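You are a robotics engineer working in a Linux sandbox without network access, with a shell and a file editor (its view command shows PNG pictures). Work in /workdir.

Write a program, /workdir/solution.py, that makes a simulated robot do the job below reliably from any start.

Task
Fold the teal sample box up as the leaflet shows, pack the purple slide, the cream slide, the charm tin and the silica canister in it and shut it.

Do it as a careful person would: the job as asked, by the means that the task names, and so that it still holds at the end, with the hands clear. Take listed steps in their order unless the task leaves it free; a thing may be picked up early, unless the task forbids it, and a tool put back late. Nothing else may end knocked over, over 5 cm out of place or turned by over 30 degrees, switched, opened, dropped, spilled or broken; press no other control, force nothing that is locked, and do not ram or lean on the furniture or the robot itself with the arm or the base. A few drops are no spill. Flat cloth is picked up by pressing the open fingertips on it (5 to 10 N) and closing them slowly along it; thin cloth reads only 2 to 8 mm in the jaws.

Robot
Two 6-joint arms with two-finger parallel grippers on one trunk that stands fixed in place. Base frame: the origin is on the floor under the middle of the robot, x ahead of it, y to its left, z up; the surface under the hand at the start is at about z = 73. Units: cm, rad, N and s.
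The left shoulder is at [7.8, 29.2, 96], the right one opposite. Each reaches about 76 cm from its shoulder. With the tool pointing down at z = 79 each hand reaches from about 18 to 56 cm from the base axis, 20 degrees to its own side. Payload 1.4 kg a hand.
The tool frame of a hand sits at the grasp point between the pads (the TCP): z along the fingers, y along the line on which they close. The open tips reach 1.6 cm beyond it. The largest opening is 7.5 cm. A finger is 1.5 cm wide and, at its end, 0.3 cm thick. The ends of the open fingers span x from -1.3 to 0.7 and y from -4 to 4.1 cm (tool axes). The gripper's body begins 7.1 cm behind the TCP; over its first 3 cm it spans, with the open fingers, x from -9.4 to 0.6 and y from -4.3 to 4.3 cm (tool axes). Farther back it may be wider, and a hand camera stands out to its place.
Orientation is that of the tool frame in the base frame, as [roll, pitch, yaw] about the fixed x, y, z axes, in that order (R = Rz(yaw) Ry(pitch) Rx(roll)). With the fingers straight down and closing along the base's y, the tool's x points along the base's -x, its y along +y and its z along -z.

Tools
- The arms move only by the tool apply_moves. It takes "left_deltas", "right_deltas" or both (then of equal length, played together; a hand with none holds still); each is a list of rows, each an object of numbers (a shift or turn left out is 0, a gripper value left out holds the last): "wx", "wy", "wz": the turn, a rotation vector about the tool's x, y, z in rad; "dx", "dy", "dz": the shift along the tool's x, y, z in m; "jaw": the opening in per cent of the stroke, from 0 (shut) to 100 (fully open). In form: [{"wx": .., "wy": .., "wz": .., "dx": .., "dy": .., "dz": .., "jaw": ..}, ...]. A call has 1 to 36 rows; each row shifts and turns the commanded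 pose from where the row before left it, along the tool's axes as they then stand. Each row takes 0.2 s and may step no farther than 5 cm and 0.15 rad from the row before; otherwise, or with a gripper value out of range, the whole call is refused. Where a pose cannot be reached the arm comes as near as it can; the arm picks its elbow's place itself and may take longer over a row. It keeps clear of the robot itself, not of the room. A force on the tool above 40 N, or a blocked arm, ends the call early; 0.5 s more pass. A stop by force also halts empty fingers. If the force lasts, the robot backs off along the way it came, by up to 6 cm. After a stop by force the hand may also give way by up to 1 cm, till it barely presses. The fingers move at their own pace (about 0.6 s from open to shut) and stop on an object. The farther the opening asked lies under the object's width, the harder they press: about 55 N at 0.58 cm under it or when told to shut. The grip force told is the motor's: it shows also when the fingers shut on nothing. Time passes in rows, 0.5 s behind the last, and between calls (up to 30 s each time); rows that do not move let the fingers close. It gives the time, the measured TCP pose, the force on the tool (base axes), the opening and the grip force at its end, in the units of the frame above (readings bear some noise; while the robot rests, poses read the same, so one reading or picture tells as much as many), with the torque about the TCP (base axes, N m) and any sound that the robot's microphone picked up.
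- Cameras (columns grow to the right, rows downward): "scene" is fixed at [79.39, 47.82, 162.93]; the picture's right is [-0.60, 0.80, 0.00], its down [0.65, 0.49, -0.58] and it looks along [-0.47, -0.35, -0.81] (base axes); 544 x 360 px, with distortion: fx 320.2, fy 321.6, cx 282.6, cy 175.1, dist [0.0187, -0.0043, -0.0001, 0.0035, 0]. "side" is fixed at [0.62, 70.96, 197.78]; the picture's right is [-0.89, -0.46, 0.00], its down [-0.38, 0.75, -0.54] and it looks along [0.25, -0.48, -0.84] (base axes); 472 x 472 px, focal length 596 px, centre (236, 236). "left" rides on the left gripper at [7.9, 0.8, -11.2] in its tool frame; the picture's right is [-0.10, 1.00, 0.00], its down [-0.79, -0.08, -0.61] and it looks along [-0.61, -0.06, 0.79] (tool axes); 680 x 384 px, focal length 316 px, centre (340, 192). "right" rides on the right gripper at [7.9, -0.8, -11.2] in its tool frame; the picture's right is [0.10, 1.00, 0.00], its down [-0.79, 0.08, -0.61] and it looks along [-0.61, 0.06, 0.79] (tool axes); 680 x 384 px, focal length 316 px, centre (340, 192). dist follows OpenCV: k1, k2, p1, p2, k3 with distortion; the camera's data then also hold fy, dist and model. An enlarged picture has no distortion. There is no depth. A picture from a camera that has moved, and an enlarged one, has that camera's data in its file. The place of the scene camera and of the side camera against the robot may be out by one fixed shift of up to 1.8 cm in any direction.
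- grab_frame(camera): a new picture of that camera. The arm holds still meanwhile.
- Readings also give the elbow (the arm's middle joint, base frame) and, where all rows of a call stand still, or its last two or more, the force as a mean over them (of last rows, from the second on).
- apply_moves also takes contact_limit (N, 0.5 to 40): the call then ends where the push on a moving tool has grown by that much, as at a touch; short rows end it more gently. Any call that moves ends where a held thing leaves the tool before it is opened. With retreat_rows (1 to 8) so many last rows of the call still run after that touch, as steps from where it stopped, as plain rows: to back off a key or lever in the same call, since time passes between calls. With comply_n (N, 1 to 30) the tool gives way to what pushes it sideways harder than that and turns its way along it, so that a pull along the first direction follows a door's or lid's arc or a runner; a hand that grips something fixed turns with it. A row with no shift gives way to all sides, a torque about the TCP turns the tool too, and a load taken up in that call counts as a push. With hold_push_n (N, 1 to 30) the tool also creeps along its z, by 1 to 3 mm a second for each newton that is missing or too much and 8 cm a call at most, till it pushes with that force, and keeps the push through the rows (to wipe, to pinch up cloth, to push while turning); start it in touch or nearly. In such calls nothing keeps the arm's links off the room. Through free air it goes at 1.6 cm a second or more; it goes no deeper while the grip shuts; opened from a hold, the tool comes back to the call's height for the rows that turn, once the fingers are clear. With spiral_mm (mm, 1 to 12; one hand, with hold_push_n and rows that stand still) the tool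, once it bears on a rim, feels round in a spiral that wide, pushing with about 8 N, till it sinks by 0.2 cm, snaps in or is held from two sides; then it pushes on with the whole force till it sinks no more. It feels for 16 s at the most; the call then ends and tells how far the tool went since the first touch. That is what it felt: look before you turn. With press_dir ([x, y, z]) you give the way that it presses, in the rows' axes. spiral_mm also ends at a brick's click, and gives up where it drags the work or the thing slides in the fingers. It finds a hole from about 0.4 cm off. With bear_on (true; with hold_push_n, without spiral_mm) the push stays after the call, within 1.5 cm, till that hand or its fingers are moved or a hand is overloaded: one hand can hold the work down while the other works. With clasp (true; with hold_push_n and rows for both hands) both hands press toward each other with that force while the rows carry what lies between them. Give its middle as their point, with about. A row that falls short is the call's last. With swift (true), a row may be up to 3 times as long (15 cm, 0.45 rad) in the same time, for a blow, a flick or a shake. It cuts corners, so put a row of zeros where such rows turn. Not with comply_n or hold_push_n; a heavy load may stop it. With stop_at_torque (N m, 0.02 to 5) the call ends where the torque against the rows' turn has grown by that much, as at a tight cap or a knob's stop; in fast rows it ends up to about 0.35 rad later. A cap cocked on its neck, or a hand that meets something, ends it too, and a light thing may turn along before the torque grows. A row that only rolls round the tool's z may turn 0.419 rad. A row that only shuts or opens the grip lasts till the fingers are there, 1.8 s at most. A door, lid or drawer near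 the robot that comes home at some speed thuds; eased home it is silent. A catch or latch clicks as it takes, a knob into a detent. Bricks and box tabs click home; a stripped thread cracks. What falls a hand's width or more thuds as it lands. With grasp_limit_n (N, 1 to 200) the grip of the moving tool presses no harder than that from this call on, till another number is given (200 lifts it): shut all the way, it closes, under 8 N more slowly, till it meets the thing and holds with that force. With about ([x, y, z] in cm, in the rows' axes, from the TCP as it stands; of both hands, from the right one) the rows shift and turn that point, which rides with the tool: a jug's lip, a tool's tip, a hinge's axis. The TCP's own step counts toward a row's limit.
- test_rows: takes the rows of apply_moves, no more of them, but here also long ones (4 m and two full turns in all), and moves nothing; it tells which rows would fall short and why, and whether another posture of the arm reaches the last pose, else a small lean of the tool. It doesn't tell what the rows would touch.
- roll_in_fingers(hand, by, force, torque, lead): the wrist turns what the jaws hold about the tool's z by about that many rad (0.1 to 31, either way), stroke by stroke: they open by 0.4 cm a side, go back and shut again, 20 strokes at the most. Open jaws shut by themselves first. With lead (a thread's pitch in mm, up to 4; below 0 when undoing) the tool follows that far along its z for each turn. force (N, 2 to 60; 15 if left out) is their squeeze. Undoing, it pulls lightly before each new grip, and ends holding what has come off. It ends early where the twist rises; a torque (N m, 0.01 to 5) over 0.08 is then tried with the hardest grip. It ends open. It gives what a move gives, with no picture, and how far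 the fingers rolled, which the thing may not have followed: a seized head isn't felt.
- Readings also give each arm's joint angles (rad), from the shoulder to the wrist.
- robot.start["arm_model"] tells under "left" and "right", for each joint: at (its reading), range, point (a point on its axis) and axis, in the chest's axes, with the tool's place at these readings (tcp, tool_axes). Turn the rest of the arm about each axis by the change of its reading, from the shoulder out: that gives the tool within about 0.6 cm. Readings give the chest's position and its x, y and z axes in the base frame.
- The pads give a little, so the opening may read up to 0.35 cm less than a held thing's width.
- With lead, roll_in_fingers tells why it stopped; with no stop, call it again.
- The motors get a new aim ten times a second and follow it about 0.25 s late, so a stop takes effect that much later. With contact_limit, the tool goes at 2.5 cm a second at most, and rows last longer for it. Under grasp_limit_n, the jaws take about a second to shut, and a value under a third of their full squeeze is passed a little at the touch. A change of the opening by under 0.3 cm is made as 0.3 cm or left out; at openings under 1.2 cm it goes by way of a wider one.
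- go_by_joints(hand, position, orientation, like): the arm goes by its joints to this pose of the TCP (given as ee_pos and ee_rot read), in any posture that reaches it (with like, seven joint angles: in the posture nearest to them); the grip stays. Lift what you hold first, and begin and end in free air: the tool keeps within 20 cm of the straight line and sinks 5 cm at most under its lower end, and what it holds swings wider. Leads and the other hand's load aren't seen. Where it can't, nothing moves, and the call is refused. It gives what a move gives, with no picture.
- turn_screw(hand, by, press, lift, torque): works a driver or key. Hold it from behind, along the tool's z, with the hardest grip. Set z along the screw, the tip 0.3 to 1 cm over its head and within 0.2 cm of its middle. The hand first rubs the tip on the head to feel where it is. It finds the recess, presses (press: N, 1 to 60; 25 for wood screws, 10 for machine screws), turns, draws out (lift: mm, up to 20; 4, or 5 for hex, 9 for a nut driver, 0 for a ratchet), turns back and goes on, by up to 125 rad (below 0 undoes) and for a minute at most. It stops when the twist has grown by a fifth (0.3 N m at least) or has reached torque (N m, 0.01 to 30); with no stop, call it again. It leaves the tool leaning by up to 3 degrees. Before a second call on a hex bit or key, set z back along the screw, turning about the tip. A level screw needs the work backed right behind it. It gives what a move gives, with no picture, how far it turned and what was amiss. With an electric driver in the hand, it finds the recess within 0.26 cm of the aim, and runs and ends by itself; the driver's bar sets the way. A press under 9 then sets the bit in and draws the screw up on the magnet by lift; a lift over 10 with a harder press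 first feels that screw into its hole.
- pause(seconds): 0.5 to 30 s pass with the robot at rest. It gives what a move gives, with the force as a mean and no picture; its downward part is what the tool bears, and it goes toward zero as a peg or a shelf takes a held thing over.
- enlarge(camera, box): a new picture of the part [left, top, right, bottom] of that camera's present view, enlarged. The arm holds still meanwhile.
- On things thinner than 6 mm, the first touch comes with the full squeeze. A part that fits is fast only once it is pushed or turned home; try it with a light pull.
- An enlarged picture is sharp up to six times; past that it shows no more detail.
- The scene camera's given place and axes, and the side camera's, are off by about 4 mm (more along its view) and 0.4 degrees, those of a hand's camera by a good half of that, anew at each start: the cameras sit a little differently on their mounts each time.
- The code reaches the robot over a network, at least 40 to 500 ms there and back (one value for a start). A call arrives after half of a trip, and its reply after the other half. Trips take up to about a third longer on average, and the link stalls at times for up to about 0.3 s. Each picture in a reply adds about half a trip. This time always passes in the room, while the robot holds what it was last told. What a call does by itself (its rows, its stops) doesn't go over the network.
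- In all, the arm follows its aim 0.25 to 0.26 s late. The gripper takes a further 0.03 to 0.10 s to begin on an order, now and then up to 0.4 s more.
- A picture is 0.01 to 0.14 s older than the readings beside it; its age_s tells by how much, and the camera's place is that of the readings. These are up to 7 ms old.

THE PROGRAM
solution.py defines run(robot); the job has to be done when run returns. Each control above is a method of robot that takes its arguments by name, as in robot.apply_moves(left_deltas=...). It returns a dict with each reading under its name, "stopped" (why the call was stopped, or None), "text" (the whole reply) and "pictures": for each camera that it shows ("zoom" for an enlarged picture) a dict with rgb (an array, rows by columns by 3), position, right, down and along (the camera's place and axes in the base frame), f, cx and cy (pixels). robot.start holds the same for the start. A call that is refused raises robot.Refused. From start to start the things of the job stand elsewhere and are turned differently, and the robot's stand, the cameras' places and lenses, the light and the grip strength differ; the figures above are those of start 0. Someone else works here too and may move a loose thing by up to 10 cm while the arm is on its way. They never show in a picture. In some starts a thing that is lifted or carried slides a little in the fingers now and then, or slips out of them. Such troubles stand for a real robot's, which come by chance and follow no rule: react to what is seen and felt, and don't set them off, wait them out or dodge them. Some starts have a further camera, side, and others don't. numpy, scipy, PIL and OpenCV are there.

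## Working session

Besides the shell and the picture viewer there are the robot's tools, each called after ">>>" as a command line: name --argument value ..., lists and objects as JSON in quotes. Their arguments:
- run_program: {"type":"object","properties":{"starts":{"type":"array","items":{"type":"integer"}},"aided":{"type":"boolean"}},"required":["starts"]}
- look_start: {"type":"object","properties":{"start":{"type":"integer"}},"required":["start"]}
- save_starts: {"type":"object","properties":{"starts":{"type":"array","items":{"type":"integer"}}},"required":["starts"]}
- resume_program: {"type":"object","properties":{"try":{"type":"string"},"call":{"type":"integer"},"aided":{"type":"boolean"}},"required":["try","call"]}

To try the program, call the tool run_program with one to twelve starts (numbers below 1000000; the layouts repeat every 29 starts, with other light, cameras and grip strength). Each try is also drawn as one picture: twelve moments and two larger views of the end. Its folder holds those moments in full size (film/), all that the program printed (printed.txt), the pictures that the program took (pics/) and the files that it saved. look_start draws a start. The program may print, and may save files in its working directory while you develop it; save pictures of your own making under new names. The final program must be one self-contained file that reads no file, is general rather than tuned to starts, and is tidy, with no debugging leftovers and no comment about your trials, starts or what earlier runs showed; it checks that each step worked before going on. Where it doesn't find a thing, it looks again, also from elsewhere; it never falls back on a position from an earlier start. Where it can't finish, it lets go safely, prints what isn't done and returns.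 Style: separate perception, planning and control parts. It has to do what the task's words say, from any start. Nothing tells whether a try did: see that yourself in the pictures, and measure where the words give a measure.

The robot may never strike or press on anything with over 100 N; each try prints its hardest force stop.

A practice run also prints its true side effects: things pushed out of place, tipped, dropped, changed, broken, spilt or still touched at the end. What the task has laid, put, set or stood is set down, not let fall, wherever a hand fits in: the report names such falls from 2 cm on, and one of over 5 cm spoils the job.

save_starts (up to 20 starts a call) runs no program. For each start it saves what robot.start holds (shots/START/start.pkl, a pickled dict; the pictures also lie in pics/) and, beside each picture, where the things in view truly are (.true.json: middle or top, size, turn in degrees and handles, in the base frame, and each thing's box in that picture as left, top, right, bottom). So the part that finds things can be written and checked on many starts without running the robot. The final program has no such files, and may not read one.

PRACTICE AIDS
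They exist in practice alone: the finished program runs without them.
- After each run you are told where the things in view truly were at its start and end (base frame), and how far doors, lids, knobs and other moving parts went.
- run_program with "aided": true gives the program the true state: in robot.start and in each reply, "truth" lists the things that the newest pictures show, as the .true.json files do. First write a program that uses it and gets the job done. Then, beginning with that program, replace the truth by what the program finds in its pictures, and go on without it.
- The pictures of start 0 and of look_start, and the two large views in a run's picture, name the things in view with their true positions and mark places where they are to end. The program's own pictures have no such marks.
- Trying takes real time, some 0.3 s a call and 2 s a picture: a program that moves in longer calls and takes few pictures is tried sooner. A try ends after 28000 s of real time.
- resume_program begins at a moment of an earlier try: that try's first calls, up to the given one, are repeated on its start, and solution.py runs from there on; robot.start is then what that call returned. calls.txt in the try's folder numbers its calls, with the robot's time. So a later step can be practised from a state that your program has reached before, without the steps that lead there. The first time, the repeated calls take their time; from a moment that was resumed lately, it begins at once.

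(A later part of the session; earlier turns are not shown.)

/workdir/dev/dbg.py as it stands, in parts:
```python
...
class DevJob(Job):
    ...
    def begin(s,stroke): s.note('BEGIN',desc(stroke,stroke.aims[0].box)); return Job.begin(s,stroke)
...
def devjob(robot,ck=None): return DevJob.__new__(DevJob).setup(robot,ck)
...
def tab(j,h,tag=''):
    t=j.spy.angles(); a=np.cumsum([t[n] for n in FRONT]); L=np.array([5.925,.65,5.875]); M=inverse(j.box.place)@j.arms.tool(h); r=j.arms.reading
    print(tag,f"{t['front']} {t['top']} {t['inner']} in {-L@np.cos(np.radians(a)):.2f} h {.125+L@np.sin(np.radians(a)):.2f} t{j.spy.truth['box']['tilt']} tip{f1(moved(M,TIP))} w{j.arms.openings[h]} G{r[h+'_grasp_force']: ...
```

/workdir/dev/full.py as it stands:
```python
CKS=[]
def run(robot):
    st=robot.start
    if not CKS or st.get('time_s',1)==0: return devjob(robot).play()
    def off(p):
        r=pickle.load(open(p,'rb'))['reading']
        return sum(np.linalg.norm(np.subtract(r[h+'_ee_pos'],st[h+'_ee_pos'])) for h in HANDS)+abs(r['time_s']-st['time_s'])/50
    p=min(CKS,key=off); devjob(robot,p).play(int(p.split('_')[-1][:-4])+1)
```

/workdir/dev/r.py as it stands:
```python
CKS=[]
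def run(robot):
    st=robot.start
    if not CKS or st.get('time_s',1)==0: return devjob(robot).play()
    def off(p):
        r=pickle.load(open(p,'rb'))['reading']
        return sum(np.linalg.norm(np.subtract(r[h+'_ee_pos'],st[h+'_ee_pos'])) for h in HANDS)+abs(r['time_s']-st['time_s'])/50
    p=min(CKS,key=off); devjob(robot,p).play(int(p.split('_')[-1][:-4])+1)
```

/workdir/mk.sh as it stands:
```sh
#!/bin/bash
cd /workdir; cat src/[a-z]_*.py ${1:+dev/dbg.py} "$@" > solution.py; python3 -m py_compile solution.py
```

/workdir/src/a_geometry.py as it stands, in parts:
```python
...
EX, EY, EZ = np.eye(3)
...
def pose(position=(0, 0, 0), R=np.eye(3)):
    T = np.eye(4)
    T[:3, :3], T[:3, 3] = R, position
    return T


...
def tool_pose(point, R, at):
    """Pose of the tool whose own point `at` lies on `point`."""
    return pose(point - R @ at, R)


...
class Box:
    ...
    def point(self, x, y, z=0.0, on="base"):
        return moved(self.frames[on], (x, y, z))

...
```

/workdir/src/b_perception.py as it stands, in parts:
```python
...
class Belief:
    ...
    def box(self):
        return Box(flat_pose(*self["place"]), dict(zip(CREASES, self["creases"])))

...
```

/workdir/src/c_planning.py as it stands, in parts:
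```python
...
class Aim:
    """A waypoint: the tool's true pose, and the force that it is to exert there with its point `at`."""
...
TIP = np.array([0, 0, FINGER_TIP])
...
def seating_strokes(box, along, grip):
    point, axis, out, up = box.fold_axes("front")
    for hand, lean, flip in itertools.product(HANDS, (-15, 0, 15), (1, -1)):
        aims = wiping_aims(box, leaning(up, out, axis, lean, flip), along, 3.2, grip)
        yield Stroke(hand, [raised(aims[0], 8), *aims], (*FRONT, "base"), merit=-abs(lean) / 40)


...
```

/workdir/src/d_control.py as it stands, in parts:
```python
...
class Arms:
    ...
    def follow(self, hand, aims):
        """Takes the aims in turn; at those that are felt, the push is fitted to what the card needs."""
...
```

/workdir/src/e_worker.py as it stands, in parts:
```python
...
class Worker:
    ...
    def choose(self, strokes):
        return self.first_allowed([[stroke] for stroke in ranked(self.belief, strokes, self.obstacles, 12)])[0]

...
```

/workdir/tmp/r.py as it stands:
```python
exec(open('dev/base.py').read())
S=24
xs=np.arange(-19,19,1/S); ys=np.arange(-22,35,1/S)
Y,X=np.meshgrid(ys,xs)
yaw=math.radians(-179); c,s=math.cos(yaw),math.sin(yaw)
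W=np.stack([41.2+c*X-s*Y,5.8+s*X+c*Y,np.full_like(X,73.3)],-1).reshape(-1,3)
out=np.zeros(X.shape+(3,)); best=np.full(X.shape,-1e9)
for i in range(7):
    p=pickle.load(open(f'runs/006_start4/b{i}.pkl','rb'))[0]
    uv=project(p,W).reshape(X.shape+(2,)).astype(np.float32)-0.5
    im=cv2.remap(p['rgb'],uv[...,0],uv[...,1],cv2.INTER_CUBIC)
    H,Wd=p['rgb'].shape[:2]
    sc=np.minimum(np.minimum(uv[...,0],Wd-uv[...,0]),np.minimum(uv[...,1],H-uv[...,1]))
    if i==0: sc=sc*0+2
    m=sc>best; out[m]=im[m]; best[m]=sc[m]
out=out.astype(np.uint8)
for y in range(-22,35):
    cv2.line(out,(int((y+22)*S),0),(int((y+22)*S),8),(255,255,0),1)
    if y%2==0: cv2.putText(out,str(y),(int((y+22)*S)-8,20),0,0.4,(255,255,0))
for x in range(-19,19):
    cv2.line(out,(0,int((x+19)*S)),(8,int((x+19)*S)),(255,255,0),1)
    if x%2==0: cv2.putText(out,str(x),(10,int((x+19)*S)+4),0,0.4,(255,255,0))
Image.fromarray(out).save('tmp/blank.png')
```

```bash
cd /workdir
cat > dev/t2.py <<'EOF'
def run(robot):
    j=devjob(robot,'/workdir/runs/109_start4/ck_c327_3.pkl'); j.arms.clicks=0
    st=j.choose(s for s in seating_strokes(j.box,0,7) if s.merit==0); aims=j.begin(st); h=st.hand; R=aims[1].pose[:3,:3]; box=j.box
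    def do(tag,height,opening,press=0,**more):
        j.arms.follow(h,[Aim(tool_pose(box.point(0,-7.3,height),R,TIP),opening,box,-press*EZ,TIP,**more)])
        if tag: tab(j,h,tag)
    do('',2,3,wait=2)
    for w in (0.8,0.7,0.6,0.5):
        do('',2,1.5,wait=3); do(f'close {w}',2,w,wait=6)
        for p in (10,16,21,25,29):
            do(f'  P{p}',1.9,w,p,wait=2,pace=.5)
            if j.arms.clicks: break
        do('',1,w,2,wait=1); do('open',1,1.5,wait=3)
        if j.arms.clicks: break
    do('',9,2)
EOF
./mk.sh dev/t2.py
```

```text
(no output)
```

>>> resume_program --try "109_start4" --call 327 --aided true

```text
start 4: the program ran to its end; ended at 910 s after 11 calls; force stops 0; side effects: none; picture: runs/111_start4/film.png
truly, at the start (base frame, cm): teal sample box middle [41.2, 5.8, 73.1], turned -179.0 degrees; purple slide middle [29.1, 44.7, 75.2], turned -108.0 degrees; teal sample box inside top [41.2, 5.6, 73.3], turned -179.0 degrees; cream slide middle [52.5, 45.4, 75.2], turned 34.0 degrees; charm tin middle [26.9, -25.5, 74.1], turned 13.0 degrees; silica canister middle [43.0, -36.8, 74.5], turned 57.0 degrees; teal sample box inner wall middle [41.0, 22.9, 73.1], turned to -0.0 degrees (shut 90.0, open 0.0); teal sample box right front ear middle [27.5, 15.8, 73.1], turned to -0.0 degrees (shut 90.0, open 0.0); teal sample box wall top middle [41.0, 19.7, 73.1], turned to -0.0 degrees (shut 90.0, open 0.0); teal sample box front wall middle [41.1, 16.4, 73.1], turned to -0.0 degrees (shut 90.0, open 0.0); teal sample box right side middle [27.6, 5.6, 73.1], turned to 0.0 degrees (shut 90.0, open 0.0); teal sample box right back ear middle [27.8, -4.7, 73.1], turned to 0.0 degrees (shut 90.0, open 0.0); teal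 sample box right lid wing middle [29.1, -15.5, 73.1], turned to 0.0 degrees (shut 90.0, open 0.0); teal sample box left front ear middle [54.7, 16.2, 73.1], turned to -0.0 degrees (shut 90.0, open 0.0); teal sample box back wall middle [41.4, -4.8, 73.1], turned to -0.0 degrees (shut 90.0, open 0.0); teal sample box lid middle [41.5, -14.9, 73.1], turned to -0.0 degrees (shut 90.0, open 0.0)
truly, at the end (base frame, cm): teal sample box middle [39.1, 6.4, 73.2], turned 180.0 degrees; purple slide middle [29.1, 44.7, 75.2], turned -108.0 degrees; teal sample box inside top [39.1, 6.2, 73.3], turned 180.0 degrees; cream slide middle [52.5, 45.4, 75.2], turned 34.0 degrees; charm tin middle [26.9, -35.9, 74.1], turned 12.0 degrees; silica canister middle [43.0, -36.8, 74.5], turned 57.0 degrees; teal sample box wall top middle [39.1, 13.7, 79.1], turned to 79.8 degrees (shut 90.0, open 0.0); teal sample box inner wall middle [39.1, 13.4, 76.3], turned to 99.4 degrees (shut 90.0, open 0.0); teal sample box front wall middle [39.1, 14.1, 76.1], turned to 89.6 degrees (shut 90.0, open 0.0); teal sample box right side middle [28.3, 6.5, 76.1], turned to 88.7 degrees (shut 90.0, open 0.0); teal sample box left side middle [49.7, 6.3, 76.1], turned to 90.2 degrees (shut 90.0, open 0.0); teal sample box right back ear middle [31.2, -0.7, 76.2], turned to 93.3 degrees (shut 90.0, open 0.0); teal sample box left back ear middle [46.7, -1.0, 76.1], turned to 89.6 degrees (shut 90.0, open 0.0); teal sample box back wall middle [39.0, -4.2, 73.2], turned to -0.0 degrees (shut 90.0, open 0.0); teal sample box lid flap middle [38.8, -24.0, 73.2], turned to 0.1 degrees (shut 90.0, open 0.0); teal sample box lid middle [38.9, -14.3, 73.1], turned to 0.0 degrees (shut 90.0, open 0.0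)
truly, parts that move: teal sample box inner wall turns from 90 (shut) to 0 (open) degrees: -0 at the start, -0 to 109.5 on the way, 99.4 at the end; teal sample box right front ear turns from 90 (shut) to 0 (open) degrees: -0 at the start, -0 to -0 on the way, -0 at the end; teal sample box wall top turns from 90 (shut) to 0 (open) degrees: -0 at the start, -0 to 80.3 on the way, 79.8 at the end; teal sample box front wall turns from 90 (shut) to 0 (open) degrees: -0 at the start, -0 to 89.9 on the way, 89.6 at the end; teal sample box right side turns from 90 (shut) to 0 (open) degrees: 0 at the start, 0 to 90 on the way, 88.7 at the end; teal sample box right back ear turns from 90 (shut) to 0 (open) degrees: 0 at the start, 0 to 93.4 on the way, 93.3 at the end; teal sample box right lid wing turns from 90 (shut) to 0 (open) degrees: 0 at the start, 0 to 0.2 on the way, 0.2 at the end; teal sample box left front ear turns from 90 (shut) to 0 (open) degrees: -0 at the start, -0 to -0 on the way, -0 at the end
close 0.8 89.9 69.3 109.5 in 0.73 h 0.41 t0 tip[0.1 -7.2 2.1] w0.98 G12 F1 c0 
  P10 89.8 74.5 105.7 in 0.61 h 0.35 t0 tip[0.1 -7.2 1.9] w0.91 G10 F11 c0 
  P16 89.7 80.3 100.1 in 0.60 h 0.29 t0 tip[0.1 -7.2 1.8] w0.91 G10 F17 c2 
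open 89.6 79.8 99.4 in 0.72 h 0.30 t0 tip[0.1 -7.2 1.7] w1.52 G0 F2 c2
```

```bash
cd /workdir && ls && wc -l src/*.py && cat mk.sh dev/go.sh && cat tmp/ed.py
```

```text
__pycache__
dev
mk.sh
pics
runs
shots
solution.py
src
start0
tmp
   413 src/a_geometry.py
   628 src/b_perception.py
   804 src/c_planning.py
   150 src/d_control.py
   289 src/e_worker.py
   229 src/f_task.py
  2513 total
#!/bin/bash
cd /workdir; cat src/[a-z]_*.py ${1:+dev/dbg.py} "$@" > solution.py; python3 -m py_compile solution.py
#!/bin/bash
# go.sh [RUN_START:STEP | RUN_START:cCALL ...]: dev build that runs from the start, or resumes from whichever of these checkpoints matches
cd /workdir; l=""
for a in "$@"; do r=${a%%_*}; s=${a#*_}; d=/workdir/runs/$(printf %03d $r)_start${s%%:*}; k=${a##*:}; f=$(ls $d/ck_$k.pkl $d/ck_${k}_*.pkl 2>/dev/null | head -1); l="$l'$f',"; echo $f $(grep " CK $k\$" $d/log.txt); done
sed "s#^CKS=.*#CKS=[$l]#" dev/full.py > dev/r.py; ./mk.sh dev/r.py
def sub(f,a,b,n=1):
    s=open(f).read(); assert s.count(a)>=1,(f,a); open(f,'w').write(s.replace(a,b) if n==0 else s.replace(a,b,n))
G,P,C,K,W,T=('/workdir/src/'+x+'.py' for x in('a_geometry','b_perception','c_planning','d_control','e_worker','f_task')); D='/workdir/dev/dbg.py'
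```

```bash
cd /workdir && cat src/f_task.py
```

```text
# ======================================================================================================
# The task
# ======================================================================================================

TRIES = 4
PIN_SPOTS = list(itertools.product((-4, 0, 4), (-17, -11, -5, 5, 11, 17)))


class Job(Worker):
    """The leaflet's steps. Each is repeated till a look shows that it has worked."""

    def attempt(self, move, *arguments):
        try:
            move(*arguments)
        except Stopped:
            self.withdraw()

    def repeat(self, what, done, move, expected, *watched, failed=None, at_least=0):
        """Makes a move till it is done; `expected` and `failed` are the creases' angles if it works and if not."""
        for count in range(TRIES):
            before = self.box.angles
            if count >= at_least and done(before):
                return
            self.attempt(move)
            self.inspect(before | (failed or {}), expected, *watched)
        if not done(self.box.angles):
            raise Unfinished(what)

    def bring(self, kinds, barred):
        """Slides the box to the station that suits some kinds of strokes best, unless they go about as well where it lies."""
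        def worth(place):
            bests = [ranked(self.belief, kind(self.box.at(place)), self.obstacles, 6) for kind in kinds]
            return sum(best[0].merit if best else -6 for best in bests) - sum(3 for x in barred if abs(x - place[0]) < 1.2)

        def suits(enough):
            place = place_of(self.box.place)
            return abs(place[1] - places[0, 1]) < 3 and abs(wrapped(place[2] - places[0, 2])) < 5 and worth(place) > enough

        places = stations(self.box, self.table)
        if not suits(-0.6):
            worths = np.array([worth(place) for place in places])
            best = np.argmax(np.convolve(np.pad(worths, 1, "edge"), (1, 2, 1), "valid") - abs(places[:, 0] - 40.5) / 5)
            wanted = iter(worths[best] - (0.5, 0.5, 0.8, 2, 4))
            with contextlib.suppress(Unfinished):
                self.repeat("the box cannot be slid", lambda _: suits(next(wanted)), lambda: self.drag(places[best]), {})

    def work(self, kind, spots=None, press=20, then=()):
        """Makes a stroke of some kind, at a place that suits it and those that then follow; spots are for pinning."""
        barred = []
        for last in (False, False, True):
            self.bring((kind, *then), barred)
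            try:
                return self.make_held(kind(self.box), spots, press) if spots else self.make(kind(self.box))
            except Unreachable:
                if last:
                    raise
                barred.append(self.box.place[0, 3])

    def far_first(self, kind):
        return sorted((kind + "+", kind + "-"), key=lambda name: -self.box.crease(name)[0][0])

    def move_sample(self, name, places, done, into_box=False):
        for _ in range(TRIES + 1):
            sample = self.find(name)
            if done(sample):
                return
            self.attempt(self.carry, sample, places(sample), into_box)
        if not done(self.find(name)):
            raise Unfinished(f"the {name} cannot be moved")

    def put_aside(self, name, room):
        """Sets a sample down within easy reach, where it has this room."""
        sample = self.find(name)
        places = resting_places(self.belief, sample, self.table, np.vstack([self.things_besides(name), self.box.cloud()]), room)
        self.move_sample(name, lambda _: places,
                         lambda seen: any(seen.distance(seen.at(place)) < 2.2 for _, place in places))

    def make_room(self):
        room = work_zone(self.box, stations(self.box, self.table))
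        for name in list(self.samples):
            if room(self.samples[name]) < 0:
                self.put_aside(name, room)

    def sweep(self, name, spots, places, outermost=None, **how):
        """Folds a panel up. If it lies flat, its free edge is first raised far enough for a finger to get under it."""
        outermost = outermost or name
        bent = FRONT if name == "front" else [name]
        sweeps = partial(sweeping_strokes, name=name, places=places, outermost=outermost, **how)

        def lifts(box):
            return lifting_strokes(box, outermost, places) if self.table.inset(box.crease(outermost)[0]) > 1.5 else ()

        self.repeat(f"the {outermost} cannot be raised", lambda now: sum(now[crease] for crease in bent) > 6.5,
                    lambda: self.work(lifts, then=[sweeps]), dict.fromkeys(bent, 10 / len(bent)), outermost)
        self.work(sweeps, spots)

    def fold_sides(self):
        for side in self.far_first("side"):
            wanted = iter((86.5, 86.5, 84, 80, 76))
            self.repeat(f"the {side} wall does not stand", lambda now: now[side] > next(wanted),
                        lambda: self.sweep(side, PIN_SPOTS, (-4.5, 0, 4.5), end=139, depth=1.2, presses=(10, 18, 25, 31)),
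                        {side: 87} | dict.fromkeys(children(side), -14), side)

    def right_sides(self):
        for side in ("side+", "side-"):
            wanted = iter((85, 83, 81, 79, 77))
            with contextlib.suppress(Unfinished):
                self.repeat(f"the {side} wall leans", lambda now: now[side] > next(wanted),
                            lambda: self.work(partial(righting_strokes, side=side), PIN_SPOTS), {side: 88}, side)

    def fold_ears(self):
        for ear in [ear for side in self.far_first("side")[::-1] for ear in children(side)]:
            side = PANELS[ear].parent
            self.repeat(f"the {ear} does not stay in", lambda now: now[ear] > 87,
                        lambda: self.work(partial(ear_strokes, name=ear, end=174), PIN_SPOTS), {ear: 93, side: 85}, ear, side)
        self.right_sides()

    def lock_front(self, spots, ways):
        """Rolls the inner wall in or, if it is in already, wipes it down in another way."""
        now = self.box.angles
        if now["front"] > 82 and now["top"] + now["inner"] > 160:
            self.make(seating_strokes(self.box, *next(ways)))
        else:
            self.work(rolling_strokes, spots)

    def fold_front(self):
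        spots = [(x, y) for x, y in PIN_SPOTS if y > 0]
        self.repeat("the front wall does not rise", lambda now: now["front"] > 28,
                    lambda: self.sweep("front", spots, (-1.5, 0, 1.5), "inner", end=92, depth=4.2, tilts=(55, 50, 45)),
                    {"front": 44, "top": 11, "inner": 3, "side+": 84, "side-": 84}, "front", "side+", "side-")
        self.right_sides()
        self.arms.clicks = 0
        self.repeat("the tabs do not click home", lambda _: self.arms.clicks >= 2,
                    partial(self.lock_front, spots, itertools.cycle(((0, 7), (3, 10), (-3, 7), (0, 12)))),
                    {"front": 89.5, "top": 78, "inner": 101, "side+": 89, "side-": 89}, "front",
                    failed={"front": 48, "top": 45, "inner": 58})
        self.belief.expect(dict.fromkeys(("front", "side+", "side-", "front ear+", "front ear-"), 89.7) | {"top": 78, "inner": 101}, 1)
        self.attempt(self.make, pressing_strokes(self.box, -7.0, RIM + 0.3, 15, (*FRONT, "base")))
        self.belief.expect({"top": 83, "inner": 96.5}, 1)

    def fold_lid(self):
        spots = list(itertools.product((-5, 0, 5), (11, 16, 21)))
        for wing in self.far_first("wing"):
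            self.repeat(f"the {wing} does not stand", lambda now: now[wing] > 89,
                        lambda: self.sweep(wing, spots, (-1, 0, 1), end=172, depth=1.4), {wing: 94}, wing)
        spots = list(itertools.product((-7, -4, 4, 7), (16.5, 18.5)))
        self.repeat("the flap does not stay bent", lambda now: now["flap"] > 40,
                    lambda: self.sweep("flap", spots, (-3, 0, 3), end=104, depth=1.4), {"flap": 54}, "flap")
        floor = list(itertools.product((-4, 0, 4), (-4, -2, 0)))
        self.repeat("the back wall does not rise", lambda now: now["back"] > 24,
                    lambda: self.work(raising_strokes, floor, 12), {"back": 33, "lid": 2, "flap": 54}, "back")

    def pack(self, name):
        """Puts a sample into the box, by way of a handier place if need be."""
        def put_in():
            self.move_sample(name, lambda sample: slot_places(self.box, sample, self.things_besides(name)),
                             lambda sample: is_packed(self.box, sample) and leaves_room(self.box, sample), True)

        try:
            try:
                put_in()
            except Unreachable:
                if not is_packed(self.box, self.samples[name], -0.5):
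                    self.put_aside(name, lambda sample: sample.room(self.box.cloud()) - 6)
                    put_in()
        except Unfinished:
            if not is_packed(self.box, self.samples[name], -0.5):
                raise

    def over_flap(self, hand):
        """Takes a hand over the lid's front corner, looks there, and returns the aims that tuck the flap in."""
        self.arms.set_fingers(hand, 5.8)
        tucks = ranked(self.belief, tucking_strokes(self.box, hand), self.obstacles)
        tuck = next((tuck for tuck in tucks if self.arms.allows({hand: self.path([tuck], 30, False)})), None)
        if not tuck:
            raise Unreachable("the flap cannot be reached")
        above = tuck.aims[0]
        self.go(hand, replace(above, pose=shifted(above.pose, 10 * self.box.direction(-EY))))
        self.arms.follow(hand, [replace(above, wait=2)])
        self.look(hand)
        return min(tucking_strokes(self.box, hand), key=lambda tuck: np.dot(gap(tuck.aims[0].pose, above.pose), (1, 20))).aims

    def tuck(self):
        """One hand pushes the lid half way over and then backs the wall; the other guides the flap in."""
        stroke, hold = self.choose_held(shutting_strokes(self.box), lambda hand: rim_holding_strokes(self.box, hand))
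        pusher, tucker = stroke.hand, hold.hand
        pinning = self.begin(hold)
        self.arms.follow(tucker, pinning)
        pushing = self.begin(stroke)
        self.arms.follow(pusher, pushing)
        self.arms.follow(tucker, pinning[-2::-1])
        self.belief.expect({"back": 90}, 1.5)
        self.belief.expect({"lid": 52, "flap": self.box.angles["flap"]}, 4)
        tucking = self.over_flap(tucker)
        going, backing = backing_aims(self.box, pushing[-1], tucking[3:])
        self.arms.follow(tucker, tucking[:3])
        self.arms.follow(pusher, going)
        self.arms.pass_through({tucker: tucking[3:], pusher: backing})
        self.arms.follow(pusher, [raised(backing[-1], 8)])

    def shut(self):
        self.samples.clear()
        self.repeat("the flap is not tucked in", lambda now: now["back"] + now["lid"] > 162, self.tuck,
                    {"back": 87, "lid": 82, "flap": 93}, "lid", failed={"back": 49, "lid": 41, "flap": 62})
        self.repeat("the lid is not down", lambda now: now["back"] + now["lid"] > 177, lambda: self.make(
            pressing_strokes(self.box, -3, self.box.point(0, 24, 0, "lid")[2] - TABLE, 10, (*LID, *FRONT))),
            {"back": 88, "lid": 93}, "lid", at_least=1)

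    def steps(self):
        return [("finding the things", self.survey), ("making room", self.make_room),
                ("the side walls", self.fold_sides), ("the ears", self.fold_ears), ("the front wall", self.fold_front),
                ("the lid", self.fold_lid), *((f"packing the {s.name}", partial(self.pack, s.name)) for s in SAMPLES),
                ("shutting the box", self.shut)]


def run(robot):
    job = Job(robot)
    steps = job.steps()
    try:
        while steps:
            steps[0][1]()
            steps.pop(0)
        job.park(*HANDS)
        print("The box is folded, packed and shut.")
    except (Unfinished, Stopped, robot.Refused) as trouble:
        job.withdraw()
        print(f"Stopped: {trouble}. Not done: {', '.join(name for name, _ in steps)}.")
```

```bash
cd /workdir && cat src/c_planning.py | sed -n 1,420p
```

```text
# ======================================================================================================
# Planning: strokes of a hand, and how well they fit
# ======================================================================================================

MOST_LAG = np.array([0.16, 0.16, 0.16, 0.19, 0.18, 0.18])  # rad; a joint that lags much more counts as blocked
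FULL_GRIP = 200


@dataclass
class Aim:
    """A waypoint: the tool's true pose, and the force that it is to exert there with its point `at`."""
    pose: np.ndarray
    opening: float
    box: Box = None  # the shape of the box by then
    push: np.ndarray = (0, 0, 0)
    at: np.ndarray = (0, 0, FINGER_TIP)
    pace: float = 1.0  # cm a row on the way there
    wait: int = 0  # still rows once there
    grip: float = FULL_GRIP
    feel: bool = False  # whether to check there if the push was right


@dataclass
class Stroke:
    """The waypoints of one hand from free air to free air; its fingers may touch the named panels."""
    hand: str
    aims: list
    touches: tuple = ()
    merit: float = 0.0
    margin: float = 0.0  # room that it needs beyond the usual
    joints: np.ndarray = None

    @property
    def widest(self):
        return max(aim.opening for aim in self.aims)

    def is_like(self, stroke):
        if (self.hand, self.touches, len(self.aims)) != (stroke.hand, stroke.touches, len(stroke.aims)):
            return False
        distance, angle = gap(*(inverse(aim.box.place) @ aim.pose for aim in (self.aims[2], stroke.aims[2])))
        return distance < 10 and angle < 0.12


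def displaced(stroke, motion):
    """The same stroke on something that has moved."""
    return replace(stroke, aims=[replace(aim, pose=motion @ aim.pose, push=motion[:3, :3] @ aim.push) for aim in stroke.aims])


def commanded_joints(belief, hand, aims):
    """The joint commands that bring the soft, miscalibrated arm to the aims, their least margin,
    and by what factor the hardest push is more than the arm can give."""
    arm = belief.arms[hand]
    joints, margin = arm.solve(np.array([aim.pose for aim in aims]))
    torques = arm.torques(joints, [aim.at for aim in aims], [aim.push for aim in aims])
    strain = np.maximum(1, (abs(torques) * MOTOR_GIVE / MOST_LAG).max(1, keepdims=True))
    torques /= strain
    joints = joints - belief.joint_errors(hand, joints - belief[hand, "offset"]) + torques * (MOTOR_GIVE + LINK_GIVE)
    if margin.min() < 0 or abs(np.diff(joints, axis=0)).max(initial=0) > 1.6:
        return joints, -1, strain.max()
    return joints, arm.solve(arm.tool(joints))[1].min(), strain.max()


def finger_span(back):
    """The tool's x at the two edges of a finger, so far back from its end."""
    return np.maximum(-0.55 - 1.2 * back, -9.4), 0.55


def finger_distance(points, opening):
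    """Lower bound of the distance from points in the tool's frame to the wedge-shaped fingers."""
    x, y, back = points[:, 0], abs(points[:, 1]) - opening / 2, FINGER_TIP - points[:, 2]
    low, high = finger_span(back)
    return np.max([-y, (y - 0.3 - 0.32 * back) * 0.95, x - high, (low - x) * 0.64, -back, back - 9], 0)


def body_distance(points):
    def to_block(centre, half):
        return np.linalg.norm(np.maximum(abs(points - centre) - half, 0), axis=1)

    return np.minimum(to_block((-4.4, 0, -13.1), (5, 4.5, 6)), to_block((5, 0, -13), (5.5, 2.4, 2.6)))


BODY_CORNERS = np.array([*itertools.product((0.6, -9.4), (-4.5, 4.5), (-6, -19)),
                         *((x, y, z) for x, z in ((9.7, -9.9), (11, -11.8), (10.5, -15.6)) for y in (-2.4, 2.4))])


def hand_points(aim):
    """Points on the surface of the hand at an aim."""
    fingers = [(x, side * (aim.opening / 2 + y), FINGER_TIP - back) for side in (1, -1) for back in np.arange(9)
               for x in np.linspace(*finger_span(back), 2 + back // 2) for y in (0, 0.3 + 0.32 * back)]
    body = itertools.product(np.linspace(0.6, -9.4, 4), np.linspace(-4.5, 4.5, 4), np.linspace(-7.1, -19, 5))
    camera = itertools.product((3, 6, 8.5, 10.5), (-2.4, 0, 2.4), (-10.4, -13, -15.6))
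    return moved(aim.pose, [*fingers, *body, *camera])


def hand_room(stroke, points):
    """Least room between a hand along its stroke and some points."""
    local = [(moved(inverse(aim.pose), points), aim.opening) for aim in stroke.aims]
    return min(min(finger_distance(p, opening).min(), body_distance(p).min()) for p, opening in local)


def clearance(stroke, obstacles):
    """Least room (cm) between the hand and all that it is not to touch."""
    room = 9.0
    for aim in stroke.aims:
        to_tool = inverse(aim.pose)
        others = moved(to_tool, np.vstack([aim.box.cloud(without=stroke.touches), obstacles]))
        everything = np.vstack([others, moved(to_tool, aim.box.cloud())])
        room = min(room, finger_distance(others, aim.opening).min() + 0.8, body_distance(everything).min() - 0.3,
                   moved(aim.pose, BODY_CORNERS)[:, 2].min() - TABLE - 0.5, 9 * (moved(aim.pose, TIP)[2] - TABLE + 0.3))
    return room


LINK_RADII = np.repeat([6.4, 6.4, 3.5], 5)


def link_points(arm, joints):
    """Points along the forearm, the wrist and the hand."""
    _, points, axes = arm.chain(joints)
    ends = np.concatenate([points[:, 2:5], points[:, 4:5] + 14 * axes[:, 5:]], 1)
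    shares = np.linspace(0, 1, 5)[:, None]
    return (ends[:, :3, None] + np.diff(ends, axis=1)[:, :, None] * shares).reshape(len(joints), -1, 3)


GUARD_BALLS = np.array([(9.5, 0, -12.5, 2.6), *((x, side * y, z, radius) for side in (1, -1) for x, y, z, radius in (
    (-1.3, 3.1, -2.2, 4.7), (0, 5.6, -5.7, 3), (-8.5, 5.6, -6.5, 3.1)))])


def trunk_room(arm, stroke):
    """Least room between an arm and the robot's platform or its own foot, as the robot's own guard reckons it."""
    def distance(points):
        return np.hypot(np.maximum(points[..., 0] - 14.3, 0), np.maximum(points[..., 2] - 85.4, 0))

    centres = GUARD_BALLS[:, :3] * (1, 0.55 + 0.45 * stroke.widest / FULL_OPENING, 1)
    balls = np.array([moved(T, centres) for T in arm.tool(stroke.joints)])
    nearest = np.minimum(distance(balls), np.linalg.norm((balls - arm.foot)[..., :2], axis=-1) - 4.6)
    return min((nearest - GUARD_BALLS[:, 3]).min(), (distance(link_points(arm, stroke.joints)) - 0.75 * LINK_RADII).min())


def arm_room(belief, first, second):
    a, b = (link_points(belief.arms[stroke.hand], stroke.joints).reshape(-1, len(LINK_RADII), 1, 3)
            for stroke in (first, second))
    distances = np.linalg.norm(a[:, None] - b.swapaxes(1, 2), axis=-1)
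    return (distances - LINK_RADII - LINK_RADII[:, None]).min()


def comfort(room, enough):
    """Zero where there is room enough, falling to -1 where there is none."""
    return -max(0.0, 1 - room / enough) ** 2


def ranked(belief, strokes, obstacles, keep=40):
    """The strokes that can be made, best first."""
    reachable = []
    for stroke in strokes:
        stroke.joints, margin, strain = commanded_joints(belief, stroke.hand, stroke.aims)
        if margin > 0.03 and (room := trunk_room(belief.arms[stroke.hand], stroke)) > 0.6:
            stroke.merit += comfort(margin, 0.2) + comfort(room, 2.5) - 4 * (strain - 1)
            reachable.append(stroke)
    clear = []
    for stroke in sorted(reachable, key=lambda stroke: -stroke.merit):
        room = clearance(stroke, obstacles) - stroke.margin
        if room > 0:
            stroke.merit += comfort(room, 1.5)
            clear.append(stroke)
        if len(clear) == keep:
            break
    return sorted(clear, key=lambda stroke: -stroke.merit)


def best_pairs(belief, strokes, holding, obstacles):
    """Pairs of a stroke and a hold of the other hand that leaves room for it, best first."""
    strokes, pairs = ranked(belief, strokes, obstacles, 20), []
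    for hand in {stroke.hand for stroke in strokes}:
        holds = ranked(belief, holding(other(hand)), obstacles, 150)
        for stroke in (stroke for stroke in strokes if stroke.hand == hand and holds):
            swept = np.vstack([aim.box.cloud(without=holds[0].touches) for aim in stroke.aims[::3]])
            for hold in holds:
                room = arm_room(belief, stroke, replace(hold, joints=hold.joints[-1:]))
                if room > -1:
                    lever = np.linalg.norm(hold.aims[-1].pose[:2, 3] - stroke.aims[2].pose[:2, 3])
                    pairs.append((stroke.merit + hold.merit + comfort(room, 7) - lever / 100, stroke, hold, swept))
    offered = []
    for _, stroke, hold, swept in sorted(pairs, key=lambda pair: -pair[0]):
        if (offered.count(id(stroke)) < 3 and clearance(replace(hold, aims=hold.aims[-1:]), swept) > 0.4
                and hand_room(stroke, hand_points(hold.aims[-1])) > 2):
            offered.append(id(stroke))
            yield stroke, hold


def route(arm, start, goal, obstacles, enough):
    """Free-air poses from one pose to another: up, across with the joints turning evenly, and down."""
    def above(end, height):
        inward = unit((arm.foot - end[:3, 3]) * (1, 1, 0))
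        rises = np.array([shifted(end, max(0, height - less - end[2, 3]) * EZ + pull * inward)
                          for less in (0, 3, 6) for pull in (0, 2, 4, 7)] + [end])
        return rises[np.argmax(np.append(arm.solve(rises[:-1])[1] > 0.03, True))]

    best = None
    for height in TABLE + np.array([12, 16, 21, 26, 32]):
        first, last = (arm.solve(above(end, height))[0] for end in (start, goal))
        poses = arm.tool(np.linspace(first, last, 2 + int(abs(last - first).max() / 0.2)))
        room = min(hand_room(Stroke("", [Aim(T, opening) for T in poses]), obstacles) for opening in (0, FULL_OPENING))
        if best is None or room > best[0] + 0.3:
            best = room, [*poses, goal]
        if room > enough:
            break
    return best[1]


SIGHT_LINES = np.array([toward(bearing) * cos(elevation) + EZ * sin(elevation) for elevation in (85, 72, 60, 48)
                        for bearing in range(0, 360, 90 if elevation > 80 else 30)])


def telling(box, name, lines):
    """Merits of sight lines for making out how far a panel is folded: across its crease, and a little off its plane."""
    if name == "base":
        return lines[:, 2] / 2
    return lines[:, 2] / 2 - 6 * (abs(lines @ box.direction(EZ, name)) - 0.42) ** 2 - 2 * (lines[:, :2] @ box.crease(name)[1][:2]) ** 2


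def viewing_strokes(belief, box, points, context, distances, liking):
    """Poses from which a hand's camera sees the points, and as much of their context, past its own fingers.

    `liking` gives the merits of directions from the points to the camera.
    """
    middle = points.mean(0)
    views = list(itertools.product(SIGHT_LINES, distances, range(0, 360, 30)))
    cameras = np.array([pose(middle + distance * line, tool_axes(-line, toward(roll + 1)) @ rotation(EX, -19))
                        for line, distance, roll in views])

    def shown(some):
        local = np.einsum("cpi,cij->cpj", some - cameras[:, None, :3, 3], cameras[:, :3, :3])
        u, v = np.moveaxis(local[..., :2] / np.maximum(local[..., 2:], 1), -1, 0)
        return ((abs(u) < 0.98) & (abs(v) < 0.56) & ((v < -0.17) | (abs(u) > 0.48 + 1.1 * v))).mean(1)

    merits = 3 * shown(points) + shown(context) + liking(np.array([line for line, _, _ in views]))
    for hand in HANDS:
        tools = cameras @ inverse(belief.cameras[hand])
        joints, margin = belief.arms[hand].solve(tools)
        worth = np.where((margin > 0.1) & (tools[:, 2, 3] > TABLE + 7), merits - abs(joints[:, 4:]).sum(1) / 12, -np.inf)
        for i in np.argsort(-worth)[:40]:
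            if np.isfinite(worth[i]):
                yield Stroke(hand, [Aim(tools[i], FULL_OPENING, box)], merit=worth[i], margin=2.5)


# ======================================================================================================
# Planning: the ways to fold
# ======================================================================================================

FOLDING_MOMENT = 0.55  # N cm for each cm of a crease's length


def panel_width(name):
    """How far the free edge lies from the crease, across the panel's middle."""
    panel = PANELS[name]
    reaches = (panel.outline - panel.hinge) @ np.array([-panel.axis[1], panel.axis[0]])
    return reaches[0 if name == "inner" else reaches.argmax()]


def lowest_corner(R):
    """The tool's x of that corner of a fingertip which hangs lowest."""
    return 0.55 if R[2, 0] < 0 else -0.55


def leaning(up, out, axis, lean, flip):
    """Fingers down, closing across the crease, and leaning along it."""
    return rotation(out, lean) @ tool_axes(-up, flip * axis)


def lifting_strokes(box, name, places):
    """Raises a flat panel a little: one finger presses beside the crease, the other grips the free edge.

    Press and grip are eased as the hand leans over, to spare the wrist.
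    """
    point, axis, out, up = box.fold_axes(name)
    span = panel_width(name) + 1.0
    wide, swings = span + 0.6, (44, 38) if name == "inner" else (33, 29)
    for hand, along, lean, flip, swing in itertools.product(HANDS, places, (-28, -15, 0, 15, 28), (1, -1), swings):
        R = leaning(up, out, axis, lean, flip)
        outer = np.sign(R[:, 1] @ out)
        foot = point + along * axis - 1.0 * out + CARD / 2 * up

        def aim(width, angle, opening, height=0.0, press=0, share=0.0, **more):
            tip = np.array([lowest_corner(R), -outer * width / 2, FINGER_TIP])
            return Aim(tool_pose(foot + height * up, rotation(axis, angle) @ R, tip), opening,
                       box.folded({name: max(angle, 0)}), -press * up, tip + outer * share * width * EY, **more)

        aims = [aim(wide, 0, wide, height=4), aim(wide, -2, wide, height=0.3, pace=1.5), aim(wide, -2, wide, press=12, share=0.5),
                aim(wide, -2, wide, press=25, share=0.3, wait=1, pace=1.5), aim(span, -2, 0, press=25, share=0.3, wait=7, grip=12),
                aim(span, 5, 0, press=25, grip=12), aim(span, 12, 0, press=23, grip=12),
                aim(span, 20, 0, press=20, grip=9), aim(span, swing, 0, press=17, wait=3, grip=9),
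                aim(wide - 0.5, swing, wide, press=6, wait=1, pace=2.5), aim(wide, swing - 4, wide, height=1, pace=2),
                aim(wide, 10, wide, height=1.5, pace=2.5), aim(wide, 5, wide, height=5, pace=2.5)]
        yield Stroke(hand, aims, touched_with(name), merit=(swing - swings[0]) / 20 - abs(lean) / 200)


def touched_with(name):
    return (*creases_under(name), "base", *children(name))


def children(name):
    return [child for child in CREASES if name in creases_under(child)[1:]]


def rest_angle(folded_to):
    """Where a crease springs back to from this angle."""
    return 0.56 * folded_to


def crease_moment(name, angle, rest):
    """What it takes (N cm) to bend a crease to this angle from where it rests."""
    panel = PANELS[name]
    springy = max(15, 0.75 * rest)
    return FOLDING_MOMENT * np.ptp(panel.outline @ panel.axis) * np.clip((angle - rest) / springy, 0, 1)


def sweeping_strokes(box, name, places, end, depth, presses=(), outermost=None, tilts=(20, 10, 0)):
    """Folds a raised panel over with the pad of the trailing finger, presses it down if told, and eases it back.

    While the panel lies low, the pad leans on its edge so that friction takes it along.
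    Where more panels follow, the pad slides under the outermost one like a ramp, so that they do not buckle.
    """
    point, axis, out, up = box.fold_axes(name)
    outermost = outermost or name
    edge = box.crease(outermost)[0] + panel_width(outermost) * np.cross(box.direction(EZ, outermost), axis) - point
    width, first = math.hypot(edge @ out, edge @ up), math.degrees(math.atan2(edge @ up, edge @ out))
    for hand, along, tilt, lean, flip in itertools.product(HANDS, places, tilts, (-30, -15, 0, 15, 30), (1, -1)):
        R = rotation(axis, -tilt) @ leaning(up, out, axis, lean, flip)
        tip = np.array([lowest_corner(R), np.sign(R[:, 1] @ out) * FULL_OPENING / 2, FINGER_TIP])
        down = -up * cos(tilt) - out * sin(tilt)

        def aim(angle, rest, aside=np.zeros(3), leans=1, **more):
            radial, normal = out * cos(angle) + up * sin(angle), up * cos(angle) - out * sin(angle)
            if angle < 90 - tilt:
                offset, lever = (width - 0.4) * radial + min(depth, (width * sin(angle) - 0.1) / cos(tilt)) * down, width
            else:
                offset, lever = (width - depth) * radial - CARD / 2 * normal, width - depth
            push = normal * crease_moment(name, angle, rest) / lever - 1.5 * up * (width * sin(angle) < 1.2)
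            push -= leans * radial * crease_moment(name, 90, 0) / width / math.tan(math.radians(min(angle + tilt + 15, 90)))
            return Aim(tool_pose(point + along * axis + offset + aside, R, tip), FULL_OPENING,
                       box.folded({name: angle}), push, tip, **more)

        rest = rest_angle(end)
        ready = aim(first, first, (1.6 + 1.6 * sin(tilt)) * out, 0)
        aims = [raised(ready, 5), ready, aim(first, first, pace=0.7, wait=1)]
        aims += [aim(angle, first, pace=0.7, feel=angle > 60) for angle in first + (end - first) * np.linspace(0.1, 1, 10) ** 1.3]
        aims += [aim(end, first, feel=True, wait=2)]
        way = unit(0.4 * unit(aims[-1].push) + 0.6 * R[:, 2] - 0.3 * EZ)
        aims += [replace(aims[-1], push=press * way, feel=False, wait=3) for press in presses]
        aims += [aim(angle, rest, pace=0.5 if presses else 1) for angle in np.linspace(end, rest - 14, 6)[1:]]
        aims += [aim(rest - 14, rest, -(depth + 0.5) * down, 0, pace=2)]
        aims += [raised(aims[-1], 3)]
        yield Stroke(hand, aims, touched_with(name), merit=(tilt - tilts[0]) / 60 - abs(lean) / 300)


SHUT_FINGERS = np.array([(x, side * (0.3 + 0.32 * back), FINGER_TIP - back) for back in np.arange(0, 7, 0.25)
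                         for x in np.linspace(*finger_span(back), 4) for side in (1, -1)])
TIP = np.array([0, 0, FINGER_TIP])


def touching(box, name, R, spot, rest, off=0.0, **more):
    """The aim at which the shut fingers, their tip over a spot (x, y) of a panel, meet its outer face."""
    frame, panel = box.frames[name], PANELS[name]
    local = (SHUT_FINGERS - TIP) @ R.T @ frame[:3, :3] + (*spot, 0)
    over = ((local[:, :2] > panel.outline.min(0)) & (local[:, :2] < panel.outline.max(0))).all(1)
    first = np.argmax(np.where(over, local[:, 2], -9))
    lever = np.cross(local[first] - (*panel.hinge, 0), EZ) @ (*panel.axis, 0)
    push = frame[:3, 2] * crease_moment(name, box.angles[name], rest) / max(lever, 2)
    tip = moved(frame, (*spot, -local[first, 2] - off))
    return Aim(tool_pose(tip, R, TIP), 0, box, push, SHUT_FINGERS[first], **more)


def raised(aim, by, **changes):
    return replace(aim, **dict(pose=shifted(aim.pose, by * EZ), push=np.zeros(3), wait=0, pace=2, feel=False) | changes)


def ear_strokes(box, name, end):
    """Carries an ear round its upright crease, then stands its side wall up again.

    The fingers meet the ear low and far out: a push high up would tip the wall in and jam the ear on the floor.
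    Toward the end the wall gives way outward.
    """
    side, first = PANELS[name].parent, box.angles[name]
    box = box.folded({side: 84})
    point, axis, out, inward = box.fold_axes(name)
    sx, sy = np.sign(PANELS[name].hinge)
    for hand, lean, overhang, facing in itertools.product(HANDS, (18, 27, 36), (-15, -5, 5, 15, 25), range(25, 151, 25)):
        fingers = -EZ - out * math.tan(math.radians(lean)) - inward * (1, 1, 0) * math.tan(math.radians(overhang))
        R = tool_axes(fingers, rotation(axis, facing) @ inward)

        def on_ear(angle, rest, **more):
            height, radius = (np.interp(angle, (40, 100), ends) for ends in ((1.7, 3.0), (4.5, 4.2)))
            spot = sx * (HALF_LENGTH + height), sy * (7.33 + radius)
            return touching(box.folded({name: angle, side: np.interp(angle, (90, 170), (84, 64))}), name, R, spot, rest, **more)

        def on_side(angle, **more):
            return touching(box.folded({side: angle, name: rest}), side, R, (sx * 14.8, sy * 4.5), 80, **more)

        rest = rest_angle(end)
        ready = on_ear(first - 12, first, off=1.3)
        aims = [raised(ready, 6), ready]
        aims += [on_ear(angle, first, pace=0.7, feel=angle > 60) for angle in np.linspace(first, end, 9)]
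        aims += [on_ear(end, first, feel=True, wait=2)]
        aims += [on_ear(angle, rest) for angle in np.linspace(end, rest - 25, 5)[1:]]
        ready = on_side(66, off=0.7)
        aims += [raised(aims[-1], 4.5), raised(ready, 3.2), ready, on_side(100, pace=0.7, wait=1), on_side(72, off=0.5, pace=0.5)]
        aims += [raised(aims[-1], 4)]
        contact = moved(inverse(aims[3].box.frames[name]) @ aims[3].pose, aims[3].at)
        tipping = (abs(contact[0]) - HALF_LENGTH) / (abs(contact[1]) - 7.33)
        yield Stroke(hand, aims, (side, *children(side)), merit=-2 * max(0, tipping - 0.4) - abs(facing - 75) / 200 - abs(overhang + 5) / 150)


def righting_strokes(box, side):
    """Stands a side wall up that leans outward."""
    point, axis, out, up = box.fold_axes(side)
    for hand, along, tilt, lean, flip in itertools.product(HANDS, (-3, 0, 3), (20, 10, 0), (-25, 0, 25), (1, -1)):
        R = rotation(axis, -tilt) @ leaning(up, out, axis, lean, flip)
```

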